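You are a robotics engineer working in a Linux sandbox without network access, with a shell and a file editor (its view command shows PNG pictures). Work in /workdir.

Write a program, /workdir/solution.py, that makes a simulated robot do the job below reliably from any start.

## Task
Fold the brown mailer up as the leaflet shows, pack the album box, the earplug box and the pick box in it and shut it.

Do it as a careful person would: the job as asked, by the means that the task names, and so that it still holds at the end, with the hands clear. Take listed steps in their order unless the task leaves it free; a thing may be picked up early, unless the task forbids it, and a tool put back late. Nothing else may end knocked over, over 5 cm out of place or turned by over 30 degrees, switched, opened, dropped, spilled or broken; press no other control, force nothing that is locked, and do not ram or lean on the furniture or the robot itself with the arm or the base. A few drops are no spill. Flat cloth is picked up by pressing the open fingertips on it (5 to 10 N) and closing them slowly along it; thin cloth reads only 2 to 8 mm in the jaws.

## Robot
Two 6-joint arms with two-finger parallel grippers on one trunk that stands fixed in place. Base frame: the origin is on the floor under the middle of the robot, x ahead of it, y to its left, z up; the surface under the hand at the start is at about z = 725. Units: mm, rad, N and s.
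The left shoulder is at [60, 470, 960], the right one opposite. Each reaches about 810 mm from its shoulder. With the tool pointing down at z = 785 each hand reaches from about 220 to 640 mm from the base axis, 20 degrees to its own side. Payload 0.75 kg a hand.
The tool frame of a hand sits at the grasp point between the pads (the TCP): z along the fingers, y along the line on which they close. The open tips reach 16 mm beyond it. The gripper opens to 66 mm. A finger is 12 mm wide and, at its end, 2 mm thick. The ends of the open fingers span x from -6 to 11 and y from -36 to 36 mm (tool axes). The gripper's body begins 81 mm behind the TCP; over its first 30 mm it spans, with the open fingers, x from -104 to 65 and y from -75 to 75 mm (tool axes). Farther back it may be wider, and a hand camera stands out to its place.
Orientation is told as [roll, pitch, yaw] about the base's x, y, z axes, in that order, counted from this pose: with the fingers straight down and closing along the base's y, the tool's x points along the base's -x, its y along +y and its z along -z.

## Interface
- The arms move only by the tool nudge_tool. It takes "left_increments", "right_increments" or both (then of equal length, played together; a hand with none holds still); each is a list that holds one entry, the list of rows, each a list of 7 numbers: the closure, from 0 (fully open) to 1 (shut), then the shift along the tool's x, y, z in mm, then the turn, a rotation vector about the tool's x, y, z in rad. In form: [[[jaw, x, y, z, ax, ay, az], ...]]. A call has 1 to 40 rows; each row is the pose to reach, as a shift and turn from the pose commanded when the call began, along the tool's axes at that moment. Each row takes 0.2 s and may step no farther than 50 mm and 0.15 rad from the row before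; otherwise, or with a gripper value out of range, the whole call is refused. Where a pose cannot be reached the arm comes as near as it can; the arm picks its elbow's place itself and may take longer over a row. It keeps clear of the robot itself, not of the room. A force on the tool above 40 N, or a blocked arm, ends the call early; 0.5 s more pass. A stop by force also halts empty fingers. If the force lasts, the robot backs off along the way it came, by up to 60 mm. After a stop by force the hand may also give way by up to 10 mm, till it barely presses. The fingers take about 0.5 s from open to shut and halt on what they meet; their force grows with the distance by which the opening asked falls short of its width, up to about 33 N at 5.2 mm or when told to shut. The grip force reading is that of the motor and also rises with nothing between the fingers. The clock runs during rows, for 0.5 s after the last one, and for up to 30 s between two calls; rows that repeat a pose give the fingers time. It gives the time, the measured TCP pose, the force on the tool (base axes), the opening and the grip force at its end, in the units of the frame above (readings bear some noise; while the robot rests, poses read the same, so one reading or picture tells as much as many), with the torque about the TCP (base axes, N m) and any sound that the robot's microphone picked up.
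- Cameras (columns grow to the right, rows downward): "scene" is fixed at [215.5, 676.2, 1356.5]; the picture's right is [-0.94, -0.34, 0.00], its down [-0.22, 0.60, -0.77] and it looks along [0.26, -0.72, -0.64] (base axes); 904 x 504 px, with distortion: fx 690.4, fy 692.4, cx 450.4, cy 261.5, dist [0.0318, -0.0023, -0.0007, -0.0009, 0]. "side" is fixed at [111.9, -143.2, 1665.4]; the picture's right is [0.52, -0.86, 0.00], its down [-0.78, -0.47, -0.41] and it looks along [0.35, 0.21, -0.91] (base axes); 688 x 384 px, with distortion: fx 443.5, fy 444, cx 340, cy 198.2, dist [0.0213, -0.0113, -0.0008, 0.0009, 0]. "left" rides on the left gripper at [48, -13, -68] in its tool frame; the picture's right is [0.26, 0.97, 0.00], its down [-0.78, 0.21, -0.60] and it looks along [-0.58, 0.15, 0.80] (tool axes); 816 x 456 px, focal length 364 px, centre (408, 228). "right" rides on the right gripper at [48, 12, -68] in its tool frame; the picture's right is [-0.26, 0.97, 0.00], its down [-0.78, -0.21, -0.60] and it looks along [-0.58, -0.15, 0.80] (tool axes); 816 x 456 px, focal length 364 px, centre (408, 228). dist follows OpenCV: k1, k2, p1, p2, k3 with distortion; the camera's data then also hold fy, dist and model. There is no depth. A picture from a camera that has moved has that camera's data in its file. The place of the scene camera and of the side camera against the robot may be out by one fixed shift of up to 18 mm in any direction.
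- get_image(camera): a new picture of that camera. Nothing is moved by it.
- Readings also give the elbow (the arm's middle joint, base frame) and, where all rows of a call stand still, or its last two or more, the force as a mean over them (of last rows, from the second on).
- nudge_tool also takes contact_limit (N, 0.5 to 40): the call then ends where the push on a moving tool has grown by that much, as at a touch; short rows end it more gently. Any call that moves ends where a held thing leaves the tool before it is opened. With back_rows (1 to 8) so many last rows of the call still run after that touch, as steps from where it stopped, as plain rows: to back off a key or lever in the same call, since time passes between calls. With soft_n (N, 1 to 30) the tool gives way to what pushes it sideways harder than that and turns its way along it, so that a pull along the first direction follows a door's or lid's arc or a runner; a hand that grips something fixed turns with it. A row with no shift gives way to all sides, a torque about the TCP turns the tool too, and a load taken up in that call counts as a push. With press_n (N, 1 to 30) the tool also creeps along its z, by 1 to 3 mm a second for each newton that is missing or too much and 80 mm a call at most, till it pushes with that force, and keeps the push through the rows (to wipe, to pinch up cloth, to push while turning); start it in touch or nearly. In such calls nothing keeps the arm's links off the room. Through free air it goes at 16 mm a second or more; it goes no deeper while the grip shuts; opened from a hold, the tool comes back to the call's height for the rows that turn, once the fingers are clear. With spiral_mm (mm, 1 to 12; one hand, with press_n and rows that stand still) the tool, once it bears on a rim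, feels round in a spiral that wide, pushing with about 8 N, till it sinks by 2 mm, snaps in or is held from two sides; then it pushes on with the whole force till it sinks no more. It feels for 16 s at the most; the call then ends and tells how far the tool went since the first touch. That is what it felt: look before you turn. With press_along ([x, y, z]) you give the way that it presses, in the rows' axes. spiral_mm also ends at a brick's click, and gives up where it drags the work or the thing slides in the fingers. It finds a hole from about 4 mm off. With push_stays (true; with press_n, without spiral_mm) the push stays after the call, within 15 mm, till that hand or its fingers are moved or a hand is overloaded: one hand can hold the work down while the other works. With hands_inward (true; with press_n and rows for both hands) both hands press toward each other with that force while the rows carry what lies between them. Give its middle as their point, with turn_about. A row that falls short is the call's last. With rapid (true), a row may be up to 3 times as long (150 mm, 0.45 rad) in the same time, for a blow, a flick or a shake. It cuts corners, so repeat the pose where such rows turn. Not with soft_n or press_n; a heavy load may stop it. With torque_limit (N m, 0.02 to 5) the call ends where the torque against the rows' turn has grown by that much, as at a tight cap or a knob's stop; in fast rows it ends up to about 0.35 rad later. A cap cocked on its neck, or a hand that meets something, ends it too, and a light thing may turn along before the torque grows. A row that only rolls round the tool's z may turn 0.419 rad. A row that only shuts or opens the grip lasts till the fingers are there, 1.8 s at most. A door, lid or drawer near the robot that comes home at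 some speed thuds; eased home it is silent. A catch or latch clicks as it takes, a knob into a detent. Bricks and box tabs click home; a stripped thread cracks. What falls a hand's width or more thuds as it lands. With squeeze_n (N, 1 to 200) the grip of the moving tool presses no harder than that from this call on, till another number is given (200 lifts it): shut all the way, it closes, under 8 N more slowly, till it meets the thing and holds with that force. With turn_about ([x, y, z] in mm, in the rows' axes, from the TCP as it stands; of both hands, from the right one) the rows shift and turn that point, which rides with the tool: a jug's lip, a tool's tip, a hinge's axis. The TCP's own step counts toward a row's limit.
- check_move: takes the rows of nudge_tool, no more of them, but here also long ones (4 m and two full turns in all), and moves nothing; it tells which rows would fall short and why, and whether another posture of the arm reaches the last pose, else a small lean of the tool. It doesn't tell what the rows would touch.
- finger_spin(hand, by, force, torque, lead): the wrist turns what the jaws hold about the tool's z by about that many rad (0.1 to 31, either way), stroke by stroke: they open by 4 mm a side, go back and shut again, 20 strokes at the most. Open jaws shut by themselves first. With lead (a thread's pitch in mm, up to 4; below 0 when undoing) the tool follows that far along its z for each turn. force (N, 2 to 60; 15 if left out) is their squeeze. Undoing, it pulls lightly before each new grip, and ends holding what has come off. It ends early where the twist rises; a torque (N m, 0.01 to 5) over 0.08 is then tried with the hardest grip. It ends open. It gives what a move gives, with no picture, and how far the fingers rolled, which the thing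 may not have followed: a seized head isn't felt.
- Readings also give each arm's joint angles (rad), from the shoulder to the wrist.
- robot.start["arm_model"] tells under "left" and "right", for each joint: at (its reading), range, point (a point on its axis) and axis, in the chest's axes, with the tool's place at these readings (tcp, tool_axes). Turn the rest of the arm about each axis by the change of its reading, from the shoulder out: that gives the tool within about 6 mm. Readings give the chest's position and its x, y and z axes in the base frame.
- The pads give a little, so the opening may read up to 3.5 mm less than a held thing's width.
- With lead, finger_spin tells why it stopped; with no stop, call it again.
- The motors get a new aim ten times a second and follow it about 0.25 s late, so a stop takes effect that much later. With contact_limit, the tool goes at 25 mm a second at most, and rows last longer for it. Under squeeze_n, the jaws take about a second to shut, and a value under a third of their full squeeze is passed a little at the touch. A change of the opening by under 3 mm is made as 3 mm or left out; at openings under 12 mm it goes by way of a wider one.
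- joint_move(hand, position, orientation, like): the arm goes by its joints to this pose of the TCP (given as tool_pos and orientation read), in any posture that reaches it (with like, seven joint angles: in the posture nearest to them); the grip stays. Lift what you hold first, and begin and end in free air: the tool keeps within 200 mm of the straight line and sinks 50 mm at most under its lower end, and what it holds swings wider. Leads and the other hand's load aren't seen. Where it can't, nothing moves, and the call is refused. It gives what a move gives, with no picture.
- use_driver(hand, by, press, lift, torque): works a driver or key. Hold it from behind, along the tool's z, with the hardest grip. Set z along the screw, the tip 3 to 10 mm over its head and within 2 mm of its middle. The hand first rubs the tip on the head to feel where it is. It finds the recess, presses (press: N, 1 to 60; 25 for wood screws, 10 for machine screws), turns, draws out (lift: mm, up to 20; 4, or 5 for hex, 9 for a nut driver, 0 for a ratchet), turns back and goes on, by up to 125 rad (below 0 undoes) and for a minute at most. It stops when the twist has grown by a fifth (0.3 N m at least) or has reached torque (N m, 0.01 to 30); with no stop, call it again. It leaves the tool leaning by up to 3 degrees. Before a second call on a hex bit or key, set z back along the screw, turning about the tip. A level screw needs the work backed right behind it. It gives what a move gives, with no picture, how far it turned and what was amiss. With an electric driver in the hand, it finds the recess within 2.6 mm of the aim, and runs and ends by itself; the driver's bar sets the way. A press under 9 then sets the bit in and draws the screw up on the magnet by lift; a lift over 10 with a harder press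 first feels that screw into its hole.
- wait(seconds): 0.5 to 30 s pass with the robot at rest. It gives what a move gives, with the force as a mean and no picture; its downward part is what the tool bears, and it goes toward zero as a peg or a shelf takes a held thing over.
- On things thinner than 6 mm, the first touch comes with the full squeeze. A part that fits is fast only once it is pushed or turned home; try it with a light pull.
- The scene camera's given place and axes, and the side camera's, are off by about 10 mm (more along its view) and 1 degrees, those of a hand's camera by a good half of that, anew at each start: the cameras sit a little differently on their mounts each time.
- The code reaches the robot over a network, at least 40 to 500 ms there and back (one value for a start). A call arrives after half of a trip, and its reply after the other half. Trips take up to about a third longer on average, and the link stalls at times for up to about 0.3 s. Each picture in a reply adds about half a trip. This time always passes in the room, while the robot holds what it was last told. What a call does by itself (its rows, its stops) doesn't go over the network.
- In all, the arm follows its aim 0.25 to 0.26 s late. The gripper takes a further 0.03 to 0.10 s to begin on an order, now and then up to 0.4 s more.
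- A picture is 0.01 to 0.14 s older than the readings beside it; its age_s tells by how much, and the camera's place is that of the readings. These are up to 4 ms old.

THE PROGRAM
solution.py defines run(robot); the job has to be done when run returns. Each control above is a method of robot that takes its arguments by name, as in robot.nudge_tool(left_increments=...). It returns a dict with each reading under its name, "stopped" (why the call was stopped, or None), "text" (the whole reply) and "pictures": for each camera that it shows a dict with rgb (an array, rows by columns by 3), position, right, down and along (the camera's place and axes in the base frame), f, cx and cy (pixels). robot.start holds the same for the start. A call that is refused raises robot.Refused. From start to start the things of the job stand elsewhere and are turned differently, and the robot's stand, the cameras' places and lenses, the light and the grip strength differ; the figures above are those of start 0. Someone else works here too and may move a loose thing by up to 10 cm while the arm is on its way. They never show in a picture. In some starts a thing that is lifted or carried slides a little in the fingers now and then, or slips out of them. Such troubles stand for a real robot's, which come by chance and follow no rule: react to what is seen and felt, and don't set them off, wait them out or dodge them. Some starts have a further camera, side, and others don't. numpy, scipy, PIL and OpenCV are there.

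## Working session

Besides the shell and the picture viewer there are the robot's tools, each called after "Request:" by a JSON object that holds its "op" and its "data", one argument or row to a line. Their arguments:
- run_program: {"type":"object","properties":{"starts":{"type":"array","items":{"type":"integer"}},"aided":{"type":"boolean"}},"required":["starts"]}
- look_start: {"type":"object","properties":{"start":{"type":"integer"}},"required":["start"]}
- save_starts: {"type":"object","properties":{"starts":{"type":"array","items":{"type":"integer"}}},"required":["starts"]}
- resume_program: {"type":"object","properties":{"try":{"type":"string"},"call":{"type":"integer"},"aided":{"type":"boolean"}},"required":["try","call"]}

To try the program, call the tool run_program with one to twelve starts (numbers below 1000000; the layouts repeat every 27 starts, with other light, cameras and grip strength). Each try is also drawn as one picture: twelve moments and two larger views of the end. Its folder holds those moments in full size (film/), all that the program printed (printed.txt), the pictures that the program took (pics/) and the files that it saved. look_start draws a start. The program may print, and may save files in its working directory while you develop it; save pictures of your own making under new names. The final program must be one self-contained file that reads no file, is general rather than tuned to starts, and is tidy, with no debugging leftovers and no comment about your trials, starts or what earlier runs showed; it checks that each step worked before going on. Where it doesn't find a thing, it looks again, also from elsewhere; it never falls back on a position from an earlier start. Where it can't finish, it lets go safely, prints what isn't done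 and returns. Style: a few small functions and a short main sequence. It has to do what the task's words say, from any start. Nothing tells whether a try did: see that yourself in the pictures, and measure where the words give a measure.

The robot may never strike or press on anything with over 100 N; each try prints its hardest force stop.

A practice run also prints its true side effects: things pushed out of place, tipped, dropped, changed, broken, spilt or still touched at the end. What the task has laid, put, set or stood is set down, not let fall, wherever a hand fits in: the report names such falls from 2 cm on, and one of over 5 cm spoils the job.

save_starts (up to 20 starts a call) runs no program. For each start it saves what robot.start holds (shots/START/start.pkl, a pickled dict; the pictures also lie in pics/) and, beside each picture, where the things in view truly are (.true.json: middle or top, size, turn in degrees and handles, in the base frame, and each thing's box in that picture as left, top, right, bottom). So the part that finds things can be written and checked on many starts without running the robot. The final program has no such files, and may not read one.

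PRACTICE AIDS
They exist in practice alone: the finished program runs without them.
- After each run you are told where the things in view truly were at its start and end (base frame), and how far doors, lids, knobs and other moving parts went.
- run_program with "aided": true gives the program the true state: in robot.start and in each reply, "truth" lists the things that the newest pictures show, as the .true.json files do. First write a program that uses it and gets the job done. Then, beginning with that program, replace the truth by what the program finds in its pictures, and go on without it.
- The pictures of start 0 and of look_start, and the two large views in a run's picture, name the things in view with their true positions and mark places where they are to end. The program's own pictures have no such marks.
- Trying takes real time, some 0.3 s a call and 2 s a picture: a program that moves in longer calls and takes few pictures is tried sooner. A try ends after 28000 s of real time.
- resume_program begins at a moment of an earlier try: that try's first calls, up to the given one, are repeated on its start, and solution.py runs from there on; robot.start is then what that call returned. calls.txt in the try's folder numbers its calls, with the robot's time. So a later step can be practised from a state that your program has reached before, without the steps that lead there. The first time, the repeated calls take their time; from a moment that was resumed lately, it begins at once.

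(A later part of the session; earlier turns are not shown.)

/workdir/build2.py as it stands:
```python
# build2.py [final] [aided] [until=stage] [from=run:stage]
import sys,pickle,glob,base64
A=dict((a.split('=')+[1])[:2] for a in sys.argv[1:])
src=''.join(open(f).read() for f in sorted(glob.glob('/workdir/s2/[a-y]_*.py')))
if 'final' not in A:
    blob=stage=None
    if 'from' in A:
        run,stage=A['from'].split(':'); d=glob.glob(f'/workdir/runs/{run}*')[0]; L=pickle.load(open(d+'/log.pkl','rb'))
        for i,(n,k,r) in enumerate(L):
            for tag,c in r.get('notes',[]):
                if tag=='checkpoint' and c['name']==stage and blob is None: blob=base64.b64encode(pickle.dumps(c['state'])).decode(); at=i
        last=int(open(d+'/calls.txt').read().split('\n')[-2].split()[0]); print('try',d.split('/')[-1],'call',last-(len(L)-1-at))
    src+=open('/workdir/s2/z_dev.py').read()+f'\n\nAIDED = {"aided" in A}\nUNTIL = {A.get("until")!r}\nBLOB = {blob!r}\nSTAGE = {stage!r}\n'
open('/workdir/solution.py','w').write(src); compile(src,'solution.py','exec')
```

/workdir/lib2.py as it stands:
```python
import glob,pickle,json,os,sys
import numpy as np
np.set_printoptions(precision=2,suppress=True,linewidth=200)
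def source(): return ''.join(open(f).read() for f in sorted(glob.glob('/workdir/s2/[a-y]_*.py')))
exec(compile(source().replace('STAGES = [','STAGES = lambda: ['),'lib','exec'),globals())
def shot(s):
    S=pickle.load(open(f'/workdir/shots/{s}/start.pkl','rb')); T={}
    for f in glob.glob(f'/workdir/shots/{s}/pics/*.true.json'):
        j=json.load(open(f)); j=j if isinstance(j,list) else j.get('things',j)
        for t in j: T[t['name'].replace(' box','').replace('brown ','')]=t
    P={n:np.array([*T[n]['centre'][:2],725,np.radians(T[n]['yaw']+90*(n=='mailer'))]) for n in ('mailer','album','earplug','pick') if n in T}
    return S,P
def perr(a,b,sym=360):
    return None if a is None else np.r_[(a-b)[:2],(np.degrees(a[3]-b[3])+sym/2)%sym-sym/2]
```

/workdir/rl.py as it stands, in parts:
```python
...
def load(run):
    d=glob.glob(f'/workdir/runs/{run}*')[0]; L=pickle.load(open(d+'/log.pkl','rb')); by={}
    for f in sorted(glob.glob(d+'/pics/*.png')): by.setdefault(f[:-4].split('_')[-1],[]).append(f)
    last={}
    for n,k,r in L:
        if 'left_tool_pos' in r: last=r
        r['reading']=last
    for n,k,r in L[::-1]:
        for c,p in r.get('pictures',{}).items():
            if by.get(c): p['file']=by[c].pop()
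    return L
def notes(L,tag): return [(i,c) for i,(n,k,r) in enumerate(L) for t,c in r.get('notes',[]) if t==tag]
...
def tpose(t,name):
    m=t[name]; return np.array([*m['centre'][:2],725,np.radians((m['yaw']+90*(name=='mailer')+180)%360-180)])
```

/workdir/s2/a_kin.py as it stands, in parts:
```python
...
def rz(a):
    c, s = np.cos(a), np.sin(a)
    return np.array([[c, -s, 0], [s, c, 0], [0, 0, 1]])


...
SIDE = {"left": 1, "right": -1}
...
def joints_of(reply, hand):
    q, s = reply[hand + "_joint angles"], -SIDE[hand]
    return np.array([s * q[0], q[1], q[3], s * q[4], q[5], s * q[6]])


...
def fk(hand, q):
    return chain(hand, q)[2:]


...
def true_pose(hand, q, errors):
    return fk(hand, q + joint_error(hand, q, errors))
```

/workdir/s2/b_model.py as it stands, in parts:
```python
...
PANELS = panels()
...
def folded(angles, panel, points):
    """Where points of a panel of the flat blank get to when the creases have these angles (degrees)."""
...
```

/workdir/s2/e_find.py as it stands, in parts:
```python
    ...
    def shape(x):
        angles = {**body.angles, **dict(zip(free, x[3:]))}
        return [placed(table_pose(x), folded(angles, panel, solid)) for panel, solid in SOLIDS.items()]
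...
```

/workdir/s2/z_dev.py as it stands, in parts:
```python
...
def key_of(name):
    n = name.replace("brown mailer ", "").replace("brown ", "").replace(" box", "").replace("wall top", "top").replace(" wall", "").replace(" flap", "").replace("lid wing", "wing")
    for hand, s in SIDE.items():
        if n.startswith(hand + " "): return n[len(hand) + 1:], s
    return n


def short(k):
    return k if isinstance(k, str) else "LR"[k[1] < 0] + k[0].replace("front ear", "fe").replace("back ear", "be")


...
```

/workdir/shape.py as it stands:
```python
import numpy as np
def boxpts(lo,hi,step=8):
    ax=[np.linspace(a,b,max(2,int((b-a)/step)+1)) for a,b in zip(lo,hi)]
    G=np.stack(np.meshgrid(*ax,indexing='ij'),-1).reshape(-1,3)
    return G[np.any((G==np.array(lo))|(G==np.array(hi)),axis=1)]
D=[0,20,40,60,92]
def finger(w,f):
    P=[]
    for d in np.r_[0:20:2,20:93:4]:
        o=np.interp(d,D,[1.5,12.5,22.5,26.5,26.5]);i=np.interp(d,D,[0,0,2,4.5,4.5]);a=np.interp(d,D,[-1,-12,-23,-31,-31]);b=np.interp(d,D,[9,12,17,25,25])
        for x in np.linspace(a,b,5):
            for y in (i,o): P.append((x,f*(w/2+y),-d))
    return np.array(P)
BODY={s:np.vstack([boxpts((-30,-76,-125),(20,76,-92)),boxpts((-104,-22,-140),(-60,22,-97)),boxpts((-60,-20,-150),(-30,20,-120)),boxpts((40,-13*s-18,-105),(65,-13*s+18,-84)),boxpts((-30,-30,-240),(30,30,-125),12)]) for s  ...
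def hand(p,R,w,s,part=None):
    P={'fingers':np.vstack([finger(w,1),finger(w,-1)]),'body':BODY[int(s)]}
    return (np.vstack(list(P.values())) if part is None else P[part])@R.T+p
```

```bash
cd /workdir; cat > tr.py <<'E'
# tr.py run first last : per call, where, fingertips in the mailer's true frame, force, creases
from rl import *
def trace(run,a,b):
    L=load(run); T={}; E=None
    for i,(n,k,r) in enumerate(L):
        for t in r.get('truth') or []: T[key_of(t['name'])]=dict(t,call=i)
        for tag,c in r.get('notes',[]):
            st=c.get('after') or c.get('state'); E={h:st['arms'][h]['errors'] for h in SIDE}; off=st.get('offset',np.zeros(4))
        if not a<=i<=b or n=='get_image': continue
        o=f"{i} {r['where'].split('/')[-1][:11]} "
        if 'mailer' in T and E is not None:
            M=tpose(T,'mailer')+off
            for h in SIDE:
                if h+'_increments' not in k and k.get('hand')!=h: continue
                p,R=true_pose(h,joints_of(r['reading'],h),E[h]); w=r['reading'][h+'_gripper_width']; p=p+16*R[:,2]+4*R[:,0]
                tips=[rz(M[3]).T@(p+f*SIDE[h]*w/2*R[:,1]-M[:3]) for f in ((1,-1) if w>3 else (0,))]
                o+=h[0]+''.join('(%.0f,%.0f,%.1f)'%tuple(t) for t in tips)+'F(%.0f,%.0f,%.0f) '%tuple(r['reading'][h+'_contact_force'])
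            m=T['mailer']; o+=f"|{'' if m['call']==i else '~'}M{m['centre'][0]:.0f},{m['centre'][1]:.0f},{m['yaw']+90:.0f}"+(f" t{m['tilt']:.0f}" if m.get('tilt',0)>1 else '')+' '
        o+=' '.join(f"{short(k)}={t['now']:.0f}" for k,t in T.items() if 'now' in t and t['call']==i and abs(t['now'])>1.5 and (not ONLY or any(x in short(k) for x in ONLY)))
        print(o+(' STOP' if r.get('stopped') else '')+(' '+r['heard'] if r.get('heard') else ''))
ONLY=sys.argv[4].split(',') if len(sys.argv)>4 else None
if __name__=='__main__': trace(sys.argv[1],int(sys.argv[2]),int(sys.argv[3]))
E
python3 tr.py 046_start4 118 131; python3 tr.py 046_start7 122 126;  python3 tr.py 046_start16 142 145; python3 tr.py 046_start11 130 176 | grep raise; python3 tr.py 046_start21 100 165 | grep -E "raise|let_go"
```

```text
118 prise_ear l(80,108,34.6)(80,72,50.9)F(-4,9,3) |M316,10,0 Lbe=48
119 prise_ear l(83,138,87.8)(82,103,104.1)F(4,-3,-2) |M316,10,0 Lbe=20
120 let_go r(103,-61,83.0)(57,-61,82.9)F(5,6,-3) |M316,10,0 Lbe=20
121 travel l(16,184,164.6)(-49,184,164.2)F(5,-4,-2) r(9,-186,165.0)(-57,-186,165.0)F(2,1,-1) |M316,10,0 Lbe=20
126 travel r(11,-50,73.8)(-35,-49,73.8)F(-3,-4,0) |M316,10,0 
127 press r(13,-25,10.1)(-33,-25,9.9)F(-3,-5,3) |M316,11,0 Lbe=20
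128 press r(13,-26,8.7)(-33,-25,8.6)F(-3,-6,26) |M317,13,0 Lbe=20
129 travel l(104,147,50.6)(104,111,98.3)F(-2,0,0) |M317,13,0 Lbe=20
130 raise_wall l(104,138,5.0)(103,102,52.8)F(-3,2,1) |M317,13,0 Lbe=20
131 raise_wall l(116,102,4.3)(117,67,52.0)F(1,-2,0) |M317,14,-1 Lbe=20 STOP
122 press r(13,-25,8.2)(-33,-25,8.0)F(-2,-4,2) |M286,10,-2 Lbe=26
123 press r(12,-25,6.4)(-34,-24,6.4)F(-3,-6,21) |M287,11,-2 Lbe=26
124 travel l(105,147,51.0)(104,111,99.2)F(-1,1,0) |M287,11,-2 Lbe=26
125 raise_wall l(103,139,4.7)(103,103,52.9)F(-4,2,2) |M287,11,-2 Lbe=26
126 raise_wall l(106,89,2.6)(106,53,50.3)F(1,-3,-0) |M287,12,-2 Lbe=27 STOP
142 press r(12,-24,6.4)(-34,-24,6.5)F(-3,-6,23) |M337,5,0 Lbe=24
143 travel l(102,148,51.9)(102,112,100.1)F(1,1,1) |M338,5,0 Lbe=24
144 raise_wall l(99,142,4.4)(100,106,52.4)F(-4,1,2) |M338,5,0 Lbe=24
145 raise_wall l(110,116,5.0)(110,81,53.1)F(1,-1,0) |M338,6,0 Lbe=24 STOP
175 raise_wall l(-104,137,7.0)(-104,101,56.9)F(-2,1,3) |M370,-4,0 Lfe=24 back=30
176 raise_wall l(-101,103,2.2)(-100,67,51.1)F(1,-3,-1) |M371,-4,0 Lfe=24 back=30 STOP
105 let_go r(105,-60,82.7)(59,-60,82.6)F(6,6,-2) |M347,9,-1 Lbe=26
115 raise_wall l(102,140,5.4)(102,104,53.6)F(-3,1,2) |M347,9,-1 Lbe=26
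116 raise_wall l(101,80,2.0)(102,43,50.4)F(-6,10,4) |M347,8,-2 back=4 Lbe=36
117 raise_wall l(70,72,49.4)(48,44,98.2)F(9,0,-6) |M347,8,-1 back=75 Lbe=27
118 raise_wall l(99,76,21.0)(100,45,72.3)F(-4,2,1) |M347,8,-1 back=33 Lbe=27
119 raise_wall l(100,169,61.5)(100,137,112.8)F(6,-2,-4) |M347,8,-1 back=33 Lbe=27
120 let_go r(13,-54,81.3)(-33,-54,81.4)F(4,5,-4) |M347,8,-1 back=33 Lbe=27
130 let_go l(29,173,83.0)(-34,172,83.1)F(5,-3,-4) r(32,-174,83.4)(-30,-175,83.8)F(3,3,-4) |M368,1,0 Lbe=26
144 let_go r(-59,-61,82.0)(-105,-62,82.1)F(3,4,-4) |M369,1,0 Lfe=22 Lbe=26
154 raise_wall l(-105,141,5.2)(-104,104,54.8)F(-1,1,2) |M369,1,0 back=31 Lfe=22
155 raise_wall l(-108,75,1.3)(-108,40,48.6)F(-1,7,2) |M369,1,0 front=5 back=31 Lfe=33 Lbe=26
156 raise_wall l(-55,66,55.2)(-1,51,75.7)F(-7,2,3) |M369,1,0 front=88 back=31 Lfe=24 Lbe=26
157 raise_wall l(-44,59,50.4)(14,48,61.3)F(-14,8,8) |M372,1,-1 front=100 back=31 Lfe=23 Lbe=26
158 raise_wall l(-89,67,44.9)(-57,39,85.4)F(2,-2,-3) |M372,0,-1 front=55 back=31 Lfe=22 Lbe=26
159 raise_wall l(-92,162,84.4)(-60,134,125.1)F(2,-1,-2) |M372,0,-1 front=54 back=31 Lfe=22
160 let_go r(5,-100,82.8)(3,-35,82.7)F(6,8,-3) |M379,0,-1 t28 front=54 back=31 Lfe=22
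```

```bash
cd /workdir; python3 an3.py 046_start1 | grep -v -E "sight|slipped"| cut -c1-200; python3 tr.py 046_start1 78 95
```

```text
== 046_start1
39 find 48.0 {'pick': [2.3, -2.1, -0.2], 'earplug': [-4.0, -0.6, -0.1], 'album': [1.1, 0.9, -0.5]}
58 find 48.0 {'pick': [2.3, -2.1, -0.2], 'earplug': [-3.7, -1.1, -0.5], 'album': [1.1, 0.9, -0.5]}
77 find 48.0 {'pick': [1.2, -2.5, -1.1], 'earplug': [-3.7, -1.1, -0.5], 'album': [1.1, 0.9, -0.5]}
96 find 48.0 {'pick': [1.2, -2.5, -1.1], 'earplug': [-3.7, -1.1, -0.5], 'album': [2.1, -1.8, -0.5]}
101 ['lift_back'] lr M340,93,-15 e[0.2, 0.2, 0.0] 
111 ['lift_back'] lr M337,3,0 e[-1.2, 0.8, 0.6] 
125 ['lift_back'] lr M337,3,0 e[-0.5, 1.9, 0.4] Lbe=4/6 
139 ['lift_back'] lr M337,4,0 e[-0.9, 0.1, 0.4] Lbe=24/21 
78 travel l(-75,218,267.2)(-57,155,267.4)F(1,-1,2) r(99,-404,267.0)(81,-340,267.0)F(2,1,2) |M340,93,-15 
79 travel l(-92,281,98.4)(-69,220,99.0)F(1,-0,1) |M340,93,-15 
80 pick_up l(-96,281,37.3)(-73,219,37.4)F(0,-1,0) |M340,93,-15 
82 pick_up l(-88,281,5.4)(-65,220,5.4)F(-0,0,-1) |M340,93,-15 
83 pick_up l(-86,273,7.0)(-69,228,6.9)F(2,-0,-0) |M340,93,-15 
84 pick_up l(-85,273,50.0)(-69,227,50.1)F(1,-1,-4) |M340,93,-15 
85 travel l(55,319,50.5)(69,272,50.5)F(-2,-0,-0) |M340,93,-15 
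86 set_down l(55,320,34.2)(69,274,34.2)F(-2,0,-0) |M340,93,-15 
88 lower l(55,320,15.3)(68,273,15.3)F(-3,-0,1) |M340,93,-15 
89 lower l(57,319,6.8)(70,272,6.8)F(-2,2,0) |M340,93,-15 
90 lower l(51,322,4.3)(67,267,4.5)F(-1,1,-2) |M340,93,-15 
91 lower l(55,323,51.3)(70,268,51.3)F(-0,0,-2) |M340,93,-15 
92 travel l(-76,218,266.7)(-58,155,266.8)F(-1,2,-3) r(100,-404,266.2)(82,-340,266.2)F(-0,-0,1) |M340,93,-15 
```

```bash
cd /workdir; sed -i "s|    d=glob.glob(f'/workdir/runs/{run}\*')\[0\]; L=|    d=sorted(glob.glob(f'/workdir/runs/{run}*'))[0]; L=|" rl.py; sed -i "s|d=glob.glob(f'/workdir/runs/{run}\*')\[0\]|d=sorted(glob.glob(f'/workdir/runs/{run}*'))[0]|" build2.py; python3 - <<'E'
from rl import *
for run in ('046_start4','046_start7','046_start16','046_start11'):
    L=load(run); n,k,r=L[-1]; print(r['stopped'], r['time']-L[-2][2]['time']); 
    if run=='046_start4':
        print(r['text'][:900]); print(np.array(k['left_increments'][0]))
    c=notes(L,'inspect')[-1][1]; print(c['after']['offset'], c['after']['mailer']-tpose(c['truth'],'mailer'))
E
python3 an3.py 046_start1 | grep -v -E "sight|slipped"| cut -c1-200; python3 tr.py 046_start1 78 95
```

```text
stopped in row 8 (left hand): the force on the tool passed its limit at 40 N (the readings are from after the stop); the commanded pose is now the measured one 2.0999999999999943
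time: 250.1
left_tool_pos: [427.1, 109.2, 755.8]
left_orientation: [-0.908, 0.045, 0.019]
left_contact_force: [1.1, -1.5, 0.5]
left_ft_torque: [0.0, -0.09, 0.0]
left_gripper_width: 59.4
left_finger_force: 0.1
left_joint angles: [0.503, 0.792, 0.0, 1.761, 1.522, 0.773, -0.735]
left_elbow: [284.0, 347.2, 1128.0]
right_tool_pos: [302.6, -9.4, 745.6]
right_orientation: [-0.054, -0.45, 1.602]
right_contact_force: [0.2, 0.7, 2.1]
right_ft_torque: [-0.08, 0.02, 0.0]
right_gripper_width: 45.8
right_finger_force: 0.0
right_joint angles: [1.011, 0.71, 0.0, 1.7, 0.569, 0.375, -1.075]
right_elbow: [188.0, -266.0, 1149.0]
left joints allow a turn about the tool's z of: [2.269, -3.665]
chest position: [-0.1, -0.2, 960.0]
chest axes: [[1.0, -0.0001, 0.0001], [0.0001, 1.0, 0.0001], [-0.0001, -0.0001, 1.0]]
stops so far: 1, the hardest at 40 N
stopped in row 8 (left hand): the force on the tool passed it
[[  0.09  -0.39  -1.1    5.69  -0.     0.    -0.01]
 [  0.09  -0.56  -5.03  11.3   -0.    -0.    -0.01]
 [  0.09  -0.78 -10.29  18.77  -0.    -0.    -0.01]
 [  0.09  -1.01 -15.56  26.24  -0.    -0.    -0.01]
 [  0.09  -0.42 -21.2   34.27  -0.    -0.    -0.01]
 [  0.09   0.59 -27.    42.57  -0.     0.    -0.  ]
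 [  0.09   3.07 -35.33  51.94   0.     0.01   0.  ]
 [  0.09   5.62 -41.99  58.15   0.     0.01   0.01]
 [  0.09   6.67 -44.67  60.62   0.01   0.01   0.01]
 [  0.09   7.38 -46.46  62.27   0.01   0.02   0.01]
 [  0.09   7.38 -46.46  62.27   0.01   0.02   0.01]]
[-7.65 -3.26 -0.   -0.01] [-7.61 -2.65  0.   -0.02]
stopped in row 9 (left hand): the force on the tool passed its limit at 40 N (the readings are from after the stop); the commanded pose is now the measured one 2.3000000000000114
[-1.8  -1.01  0.    0.01] [-1.36 -0.99  0.   -0.  ]
stopped in row 7 (left hand): the force on the tool passed its limit at 40 N (the readings are from after the stop); the commanded pose is now the measured one 1.8999999999999773
[-0.07 -0.9   0.   -0.01] [-0.98 -0.8   0.   -0.01]
stopped in row 8 (left hand): the force on the tool passed its limit at 40 N (the readings are from after the stop); the commanded pose is now the measured one 2.3999999999999773
[-2.01  3.64  0.    0.  ] [-1.79  3.36  0.    0.  ]
== 046_start1
39 find -52.0 {'earplug': [2.6, 3.1, 0.3], 'pick': [-1.6, -0.4, -0.2], 'album': [-1.9, 1.1, -0.2]}
58 find -52.0 {'earplug': [2.6, 3.1, 0.3], 'pick': [-2.8, 1.5, -0.0], 'album': [-1.9, 1.1, -0.2]}
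77 find -52.0 {'earplug': [2.6, 3.1, 0.3], 'pick': [-2.8, 1.5, -0.0], 'album': [-3.5, 0.3, -0.2]}
82 ['lift_back'] lr M243,2,-25 e[-0.0, -0.0, -0.0] 
92 ['lift_back'] lr M243,2,-25 e[0.8, -0.8, 0.6] 
102 ['lift_back'] lr M243,2,-25 e[-0.2, 0.3, -0.0] 
112 ['lift_back'] lr M243,2,-25 e[-0.0, -0.8, 0.3] 
122 ['lift_back'] lr M243,2,-25 e[-0.0, -0.4, 0.2] 
78 travel l(12,187,163.9)(-54,186,164.5)F(-1,1,0) r(12,-184,165.6)(-53,-184,165.3)F(1,4,-0) |M243,2,-25 
83 travel l(68,140,109.7)(24,141,110.5)F(-4,4,0) r(43,-144,112.3)(-1,-145,115.4)F(1,2,3) |M243,2,-25 
84 press l(72,136,90.3)(28,136,91.2)F(-4,5,1) r(43,-143,104.5)(-1,-144,107.7)F(-1,2,4) |M243,2,-25 
85 press l(72,134,79.5)(27,135,80.3)F(0,-0,3) r(44,-142,100.1)(0,-144,103.2)F(-0,1,3) |M243,2,-25 
86 drag l(66,195,83.3)(26,177,82.7)F(4,-4,-2) r(128,-77,84.2)(88,-96,89.3)F(-4,-3,1) |M243,2,-25 
87 let_go l(54,201,170.2)(14,183,169.1)F(0,-2,-3) r(133,-90,169.5)(93,-110,175.1)F(-1,0,-4) |M243,2,-25 
88 travel l(-51,203,257.3)(-112,178,255.4)F(2,-2,-0) r(82,-166,265.9)(23,-195,274.0)F(-0,-2,-4) |M243,2,-25 
93 travel l(76,150,157.0)(32,150,157.4)F(-2,2,-1) r(53,-157,170.6)(9,-158,173.5)F(2,2,-2) |M243,2,-25 
94 press l(76,127,91.5)(32,127,91.5)F(-0,-0,1) r(49,-132,109.3)(5,-134,112.4)F(-0,3,0) |M243,2,-25 
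95 press l(72,136,74.7)(28,137,75.6)F(1,-1,1) r(50,-142,97.6)(6,-143,100.6)F(2,2,-1) |M243,2,-25 
```

View /workdir/runs/046_start4/film.png

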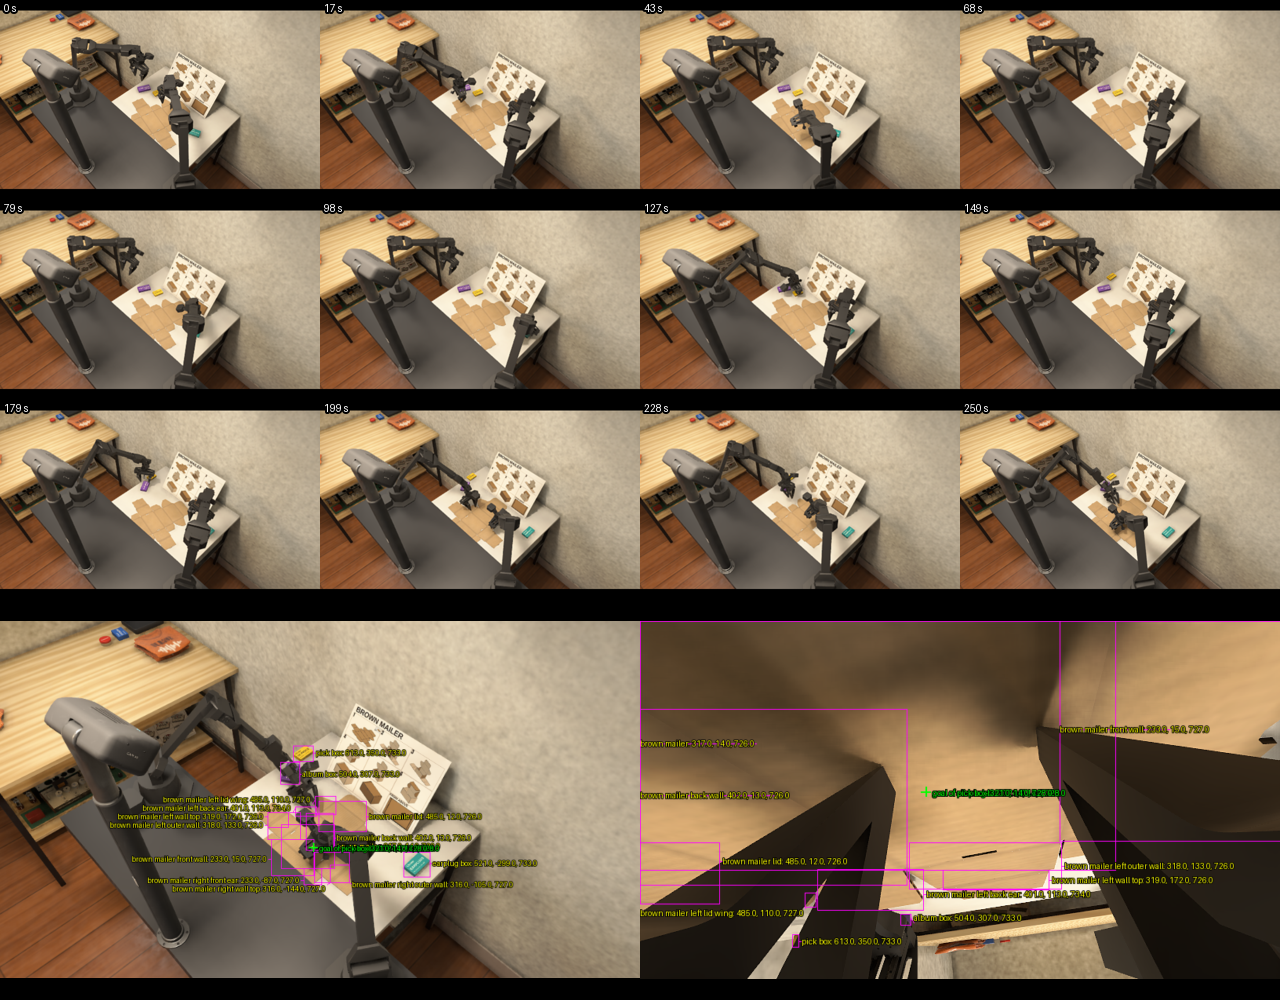

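```bash
cd /workdir; python3 - <<'E'
from rl import *
L=load('046_start1')
for i in (83,84):
    n,k,r=L[i]; print([x for x in r if x not in('text',)]); print(r['text'])
E
```

```text
['stopped', 'time', 'left_tool_pos', 'left_orientation', 'left_contact_force', 'left_ft_torque', 'left_gripper_width', 'left_finger_force', 'left_joint angles', 'left_elbow', 'right_tool_pos', 'right_orientation', 'right_contact_force', 'right_ft_torque', 'right_gripper_width', 'right_finger_force', 'right_joint angles', 'right_elbow', 'right hand out of reach, approached as far as the arm can', "left joints allow a turn about the tool's z of", "right joints allow a turn about the tool's z of", 'chest position', 'chest axes', 'truth', 'pictures', 'where', 'reading']
time: 170.8
left_tool_pos: [343.9, 109.5, 850.0]
left_orientation: [0.012, -0.316, -2.042]
left_contact_force: [-3.5, 3.7, 0.4]
left_ft_torque: [0.07, 0.04, 0.01]
left_gripper_width: 44.3
left_finger_force: 0.1
left_joint angles: [0.777, 0.447, 0.0, 1.705, 0.377, 0.916, -1.485]
left_elbow: [191.0, 341.0, 1205.1]
right_tool_pos: [203.3, -140.2, 852.6]
right_orientation: [0.052, -0.26, 1.171]
right_contact_force: [0.7, 1.5, 2.7]
right_ft_torque: [-0.06, 0.02, -0.03]
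right_gripper_width: 44.1
right_finger_force: 0.1
right_joint angles: [1.126, 0.106, 0.0, 2.224, 0.12, 0.557, -0.148]
right_elbow: [98.9, -388.0, 1252.0]
right hand out of reach, approached as far as the arm can: row 3 (row 3: the arm would meet the robot's body; short by 17.0 mm and 0.035 rad)
left joints allow a turn about the tool's z of: [1.571, -4.538]
right joints allow a turn about the tool's z of: [3.142, -2.793]
chest position: [-0.1, 0.1, 960.0]
chest axes: [[1.0, 0.0, 0.0], [0.0, 1.0, 0.0], [0.0, 0.0, 1.0]]
['stopped', 'time', 'left_tool_pos', 'left_orientation', 'left_contact_force', 'left_ft_torque', 'left_gripper_width', 'left_finger_force', 'left_joint angles', 'left_elbow', 'right_tool_pos', 'right_orientation', 'right_contact_force', 'right_ft_torque', 'right_gripper_width', 'right_finger_force', 'right_joint angles', 'right_elbow', 'right hand out of reach, approached as far as the arm can', "left joints allow a turn about the tool's z of", "right joints allow a turn about the tool's z of", 'chest position', 'chest axes', 'truth', 'pictures', 'where', 'reading']
time: 171.8
left_tool_pos: [345.4, 103.7, 830.7]
left_orientation: [0.01, -0.323, -2.033]
left_contact_force: [-3.9, 4.6, 1.4]
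left_ft_torque: [0.06, 0.01, 0.02]
left_gripper_width: 44.3
left_finger_force: 0.0
left_joint angles: [0.78, 0.497, 0.0, 1.698, 0.4, 0.874, -1.499]
left_elbow: [199.0, 332.9, 1195.0]
right_tool_pos: [204.0, -138.7, 845.4]
right_orientation: [0.052, -0.262, 1.169]
right_contact_force: [-0.9, 2.0, 3.6]
right_ft_torque: [-0.06, 0.05, -0.04]
right_gripper_width: 44.1
right_finger_force: 0.0
right_joint angles: [1.126, 0.129, 0.0, 2.227, 0.127, 0.532, -0.154]
right_elbow: [102.0, -382.0, 1249.9]
right hand out of reach, approached as far as the arm can: row 1 (row 1: the arm would meet the robot's body; short by 16.0 mm and 0.0 rad)
left joints allow a turn about the tool's z of: [1.571, -4.538]
right joints allow a turn about the tool's z of: [3.142, -2.793]
chest position: [-0.1, 0.1, 960.0]
chest axes: [[1.0, 0.0, 0.0], [0.0, 1.0, 0.0], [0.0, 0.0, 1.0]]
```

```bash
cd /workdir; cat > zc.py <<'E'
from rl import *
for run in sys.argv[1:]:
    L=load(run); E=None; o={h:[] for h in SIDE}
    for i,(n,k,r) in enumerate(L):
        for tag,c in r.get('notes',[]):
            st=c.get('after') or c.get('state'); E={h:st['arms'][h]['errors'] for h in SIDE}
        w=r.get('where','')
        if w.endswith('press') and not L[min(i+1,len(L)-1)][2]['where'].endswith('press'):
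            for h in SIDE:
                if h+'_increments' not in k: continue
                p,R=true_pose(h,joints_of(r['reading'],h),E[h]); wd=r['reading'][h+'_gripper_width']; p=p+16*R[:,2]
                z=min((p+x*R[:,0]+f*(wd/2+1)*R[:,1])[2] for x in (-1,9) for f in (1,-1))-725-2.8
                o[h].append(f"{z:.1f}(x{p[0]:.0f} l{np.degrees(np.arccos(-R[2,2])):.0f} F{r['reading'][h+'_contact_force'][2]:.0f})")
    print(run); [print('  ',h[0],' '.join(v),' mount',E[h][8:11].round(1)) for h,v in o.items()]
E
python3 zc.py 045_start0 045_start18 046_start4 046_start7 046_start11 046_start16 046_start21
```

```text
045_start0
   l -0.3(x384 l25 F12) -0.4(x314 l38 F15)  mount [-13.9   4.6  14.6]
   r -0.6(x413 l25 F12) 0.3(x397 l25 F21) -0.7(x306 l25 F20) 0.3(x317 l39 F14) 0.1(x285 l25 F20) -0.7(x356 l25 F20) 0.8(x365 l39 F27) -0.4(x383 l25 F22) 0.4(x372 l39 F20) 1.0(x374 l39 F23)  mount [-0.7 -0.1 -2.9]
045_start18
   l 0.4(x391 l25 F14) 0.3(x377 l25 F13) 0.2(x283 l39 F18)  mount [  3.3  -0.2 -10.5]
   r -2.5(x298 l25 F10) -2.8(x350 l25 F8) -2.2(x365 l25 F20) -3.3(x273 l25 F17) -3.5(x284 l38 F10) -2.5(x278 l25 F17) -1.6(x349 l25 F16) -2.5(x356 l38 F18) -3.0(x364 l38 F17)  mount [3.4 4.  1.4]
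046_start4
   l 0.7(x411 l25 F11)  mount [-5.   3.2  4.3]
   r 4.4(x368 l26 F20) 3.7(x389 l25 F24) 3.6(x299 l25 F26)  mount [-4.8 -2.5 12. ]
046_start7
   l -0.2(x360 l25 F14)  mount [-4.9  4.1  6.3]
   r 1.0(x332 l25 F14) 1.2(x366 l25 F22) 1.1(x364 l25 F23) 1.5(x274 l25 F21)  mount [ 4.4 -2.1 -4.1]
046_start11
   l -0.2(x377 l25 F10) -0.6(x424 l25 F8) -0.2(x335 l39 F15)  mount [-1.1 -2.5 -1.7]
   r 0.2(x483 l25 F1) -0.5(x447 l25 F3) -0.6(x423 l25 F14) -0.3(x332 l25 F15) 0.8(x346 l39 F6) 0.1(x288 l26 F16) 0.2(x291 l26 F17) 0.1(x387 l0 F18)  mount [-2.2 -1.5 -8.8]
046_start16
   l 2.1(x446 l25 F16)  mount [-0.6 -1.1  0. ]
   r 1.5(x396 l25 F13) 1.3(x417 l26 F19) 1.2(x420 l26 F20) 1.4(x326 l25 F23)  mount [ 4.9 -6.  -0.8]
046_start21
   l -0.9(x350 l38 F17)  mount [ 0.8 -2.  10.4]
   r -1.2(x427 l25 F18) -1.6(x428 l25 F17) -1.3(x335 l25 F17) -0.3(x342 l39 F14) -0.8(x285 l25 F21) -1.8(x385 l0 F19)  mount [ 2.9  2.5 -9.9]
```

```bash
cd /workdir; python3 - <<'E'
from lib2 import *
def bal(back,front):
    m=[0,0]
    for p,(par,cr,d,o) in PANELS.items():
        M=cv2.moments(o.astype(np.float32)); A=abs(M['m00']); c=np.array([M['m10'],M['m01']])/M['m00']
        u=folded({'back':back,'front':front},p,[*c,1.4])[0]-49
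        m[u>0 and True or 0]+=A*abs(u)
    return m[1]/m[0]
for b in (22,30,35,40,45,50,60,70): print(b,[round(bal(b,f),2) for f in (0,30,55,90)])
E
```

```text
22 [np.float64(1.0), np.float64(1.01), np.float64(1.06), np.float64(1.15)]
30 [np.float64(0.93), np.float64(0.95), np.float64(0.99), np.float64(1.07)]
35 [np.float64(0.88), np.float64(0.9), np.float64(0.93), np.float64(1.01)]
40 [np.float64(0.82), np.float64(0.84), np.float64(0.87), np.float64(0.95)]
45 [np.float64(0.76), np.float64(0.77), np.float64(0.81), np.float64(0.88)]
50 [np.float64(0.69), np.float64(0.7), np.float64(0.73), np.float64(0.8)]
60 [np.float64(0.54), np.float64(0.55), np.float64(0.57), np.float64(0.62)]
70 [np.float64(0.37), np.float64(0.37), np.float64(0.39), np.float64(0.42)]
```

```bash
cd /workdir; python3 - <<'E'
import glob,pickle,numpy as np
from lib2 import *
import shape
for d in sorted(glob.glob('runs/0[1-4]*')):
    try: L=pickle.load(open(d+'/log.pkl','rb'))
    except Exception as e: continue
    for i,x in enumerate(L):
        r=x[2]
        for k in r:
            if 'out of reach' in k and '046_start1'!=d[5:]:
                h=k.split()[0]; p,R=fk(h,joints_of(r,h)); X=shape.hand(p+16*R[:,2],R,r[h+'_gripper_width'],SIDE[h])
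                dd=np.linalg.norm(np.c_[np.maximum(X[:,0]-180,0),np.maximum(X[:,2]-833,0)],axis=1).min()
                print(d[5:],i,r.get('where','')[-25:],h,str(r[k])[:110],'plat %.0f'%dd)
E
cat runs/042_start21/printed.txt | cut -c1-200
```

```text
045_start0 215 s/swing_lid/travel/travel left row 10 (row 10: joint 2 at its end (1 is at the shoulder); short by 4.0 mm and 0.035 rad) plat 367
045_start0 216 ped/stand_walls/swing_lid left row 2 (row 2: joint 2 at its end (1 is at the shoulder); short by 11.0 mm and 0.0 rad) plat 356
045_start0 218 ped/stand_walls/swing_lid left row 8 (row 8: the arm is stretched; short by 43.0 mm and 0.017 rad) plat 379
045_start0 223 s/swing_lid/travel/travel left row 2 (row 2: the arm is stretched; short by 19.0 mm and 0.087 rad) plat 329
045_start18 177 ped/stand_walls/swing_lid left row 3 (row 3: joint 2 at its end (1 is at the shoulder); short by 14.0 mm and 0.0 rad) plat 342
045_start18 185 ped/stand_walls/swing_lid left row 3 (row 3: joint 2 at its end (1 is at the shoulder); short by 8.0 mm and 0.0 rad) plat 369
045_start18 193 ped/stand_walls/swing_lid left row 3 (row 3: joint 2 at its end (1 is at the shoulder); short by 24.0 mm and 0.0 rad) plat 392
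045_start20 174 ped/stand_walls/swing_lid left row 3 (row 3: joint 2 at its end (1 is at the shoulder); short by 12.0 mm and 0.0 rad) plat 358
045_start20 182 ped/stand_walls/swing_lid left row 3 (row 3: joint 2 at its end (1 is at the shoulder); short by 11.0 mm and 0.0 rad) plat 376
045_start20 190 ped/stand_walls/swing_lid left row 3 (row 3: joint 2 at its end (1 is at the shoulder); short by 32.0 mm and 0.0 rad) plat 398
046_start11 86 /lift_back/slide_to/press right row 2 (row 2: joint 2 at its end (1 is at the shoulder); short by 10.0 mm and 0.017 rad) plat 249
3 pinched w1.8 : l(-42,53,173) e(-3,-1,1) | M383,-6,-3 t1 back=91 front=90 Lin=97 Lwing=88 Ltop=82 lid=41 Rin=99 Rwing=88 Rtop=80
4 free: | M382,-6,-2 t1 back=91 front=90 Lin=97 Lwing=88 Ltop=82 lid=40 Rin=99 Rwing=88 Rtop=80
7 on lid: r(36,1,93) e(2,1,2) | M381,-7,-2 back=91 front=90 Lin=97 Lwing=88 Ltop=82 lid=38 Rin=99 Rwing=88 Rtop=80 tuck=2
8 folded: l(-42,53,112) e(-4,-1,-0) | M383,-10,-3 back=91 front=90 Lin=97 Lwing=88 Ltop=82 lid=41 Rin=99 Rwing=88 Rtop=80 tuck=97
10 free: | M377,-8,-4 back=91 front=90 Lin=97 Lwing=87 Ltop=82 lid=28 Rin=99 Rwing=87 Rtop=80 tuck=54
CHECKPOINT tuck 10
11 up: r(24,-1,131) e(2,-0,-1) | M367,-7,-4 back=91 front=90 Lin=97 Lwing=87 Ltop=82 lid=25 Rin=99 Rwing=87 Rtop=80 tuck=54
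14 tuck 85: l(-53,-0,116) e(-1,-0,-0) | M365,-7,-4 back=91 front=90 Lin=97 Lwing=88 Ltop=82 lid=41 Rin=99 Rwing=88 Rtop=80 tuck=90
15 tuck 119: l(-32,-2,103) e(-3,-2,0) r(5,-0,125) e(3,-1,1) | M365,-7,-4 back=91 front=90 Lin=97 Lwing=88 Ltop=82 lid=42 Rin=99 Rwing=88 Rtop=80 tuck=126
16 entered: l(-38,-0,81) e(-2,-0,-1) r(-9,-1,109) e(2,-1,-0) | M365,-7,-4 back=91 front=90 Lin=97 Lwing=89 Ltop=82 lid=59 Rin=99 Rwing=89 Rtop=80 tuck=131
17 left: r(-17,1,106) e(-7,1,-4) | M361,-6,-2 back=91 front=91 Lin=97 Lwing=89 Ltop=82 lid=63 Rin=99 Rwing=89 Rtop=80 tuck=109
18 down w0.0 : r(-22,-0,73) e(-1,-0,0) | M362,-7,-1 back=90 front=90 Lin=97 Lwing=89 Ltop=82 lid=92 Rin=99 Rwing=89 Rtop=80 tuck=88
19 pressed w0.0 : r(-22,0,72) e(-1,0,1) | M363,-7,-1 back=90 front=90 Lin=97 Lwing=89 Ltop=82 lid=92 Rin=99 Rwing=89 Rtop=80 tuck=88
20 shut: | M363,-7,-1 front=90 Lin=97 Lwing=89 Ltop=82 lid=92 Rin=99 Rwing=89 Rtop=80 tuck=88
21 end: | M363,-7,-1 front=90 Lin=97 Lwing=89 Ltop=82 lid=92 Rin=99 Rwing=89 Rtop=80 tuck=88
```

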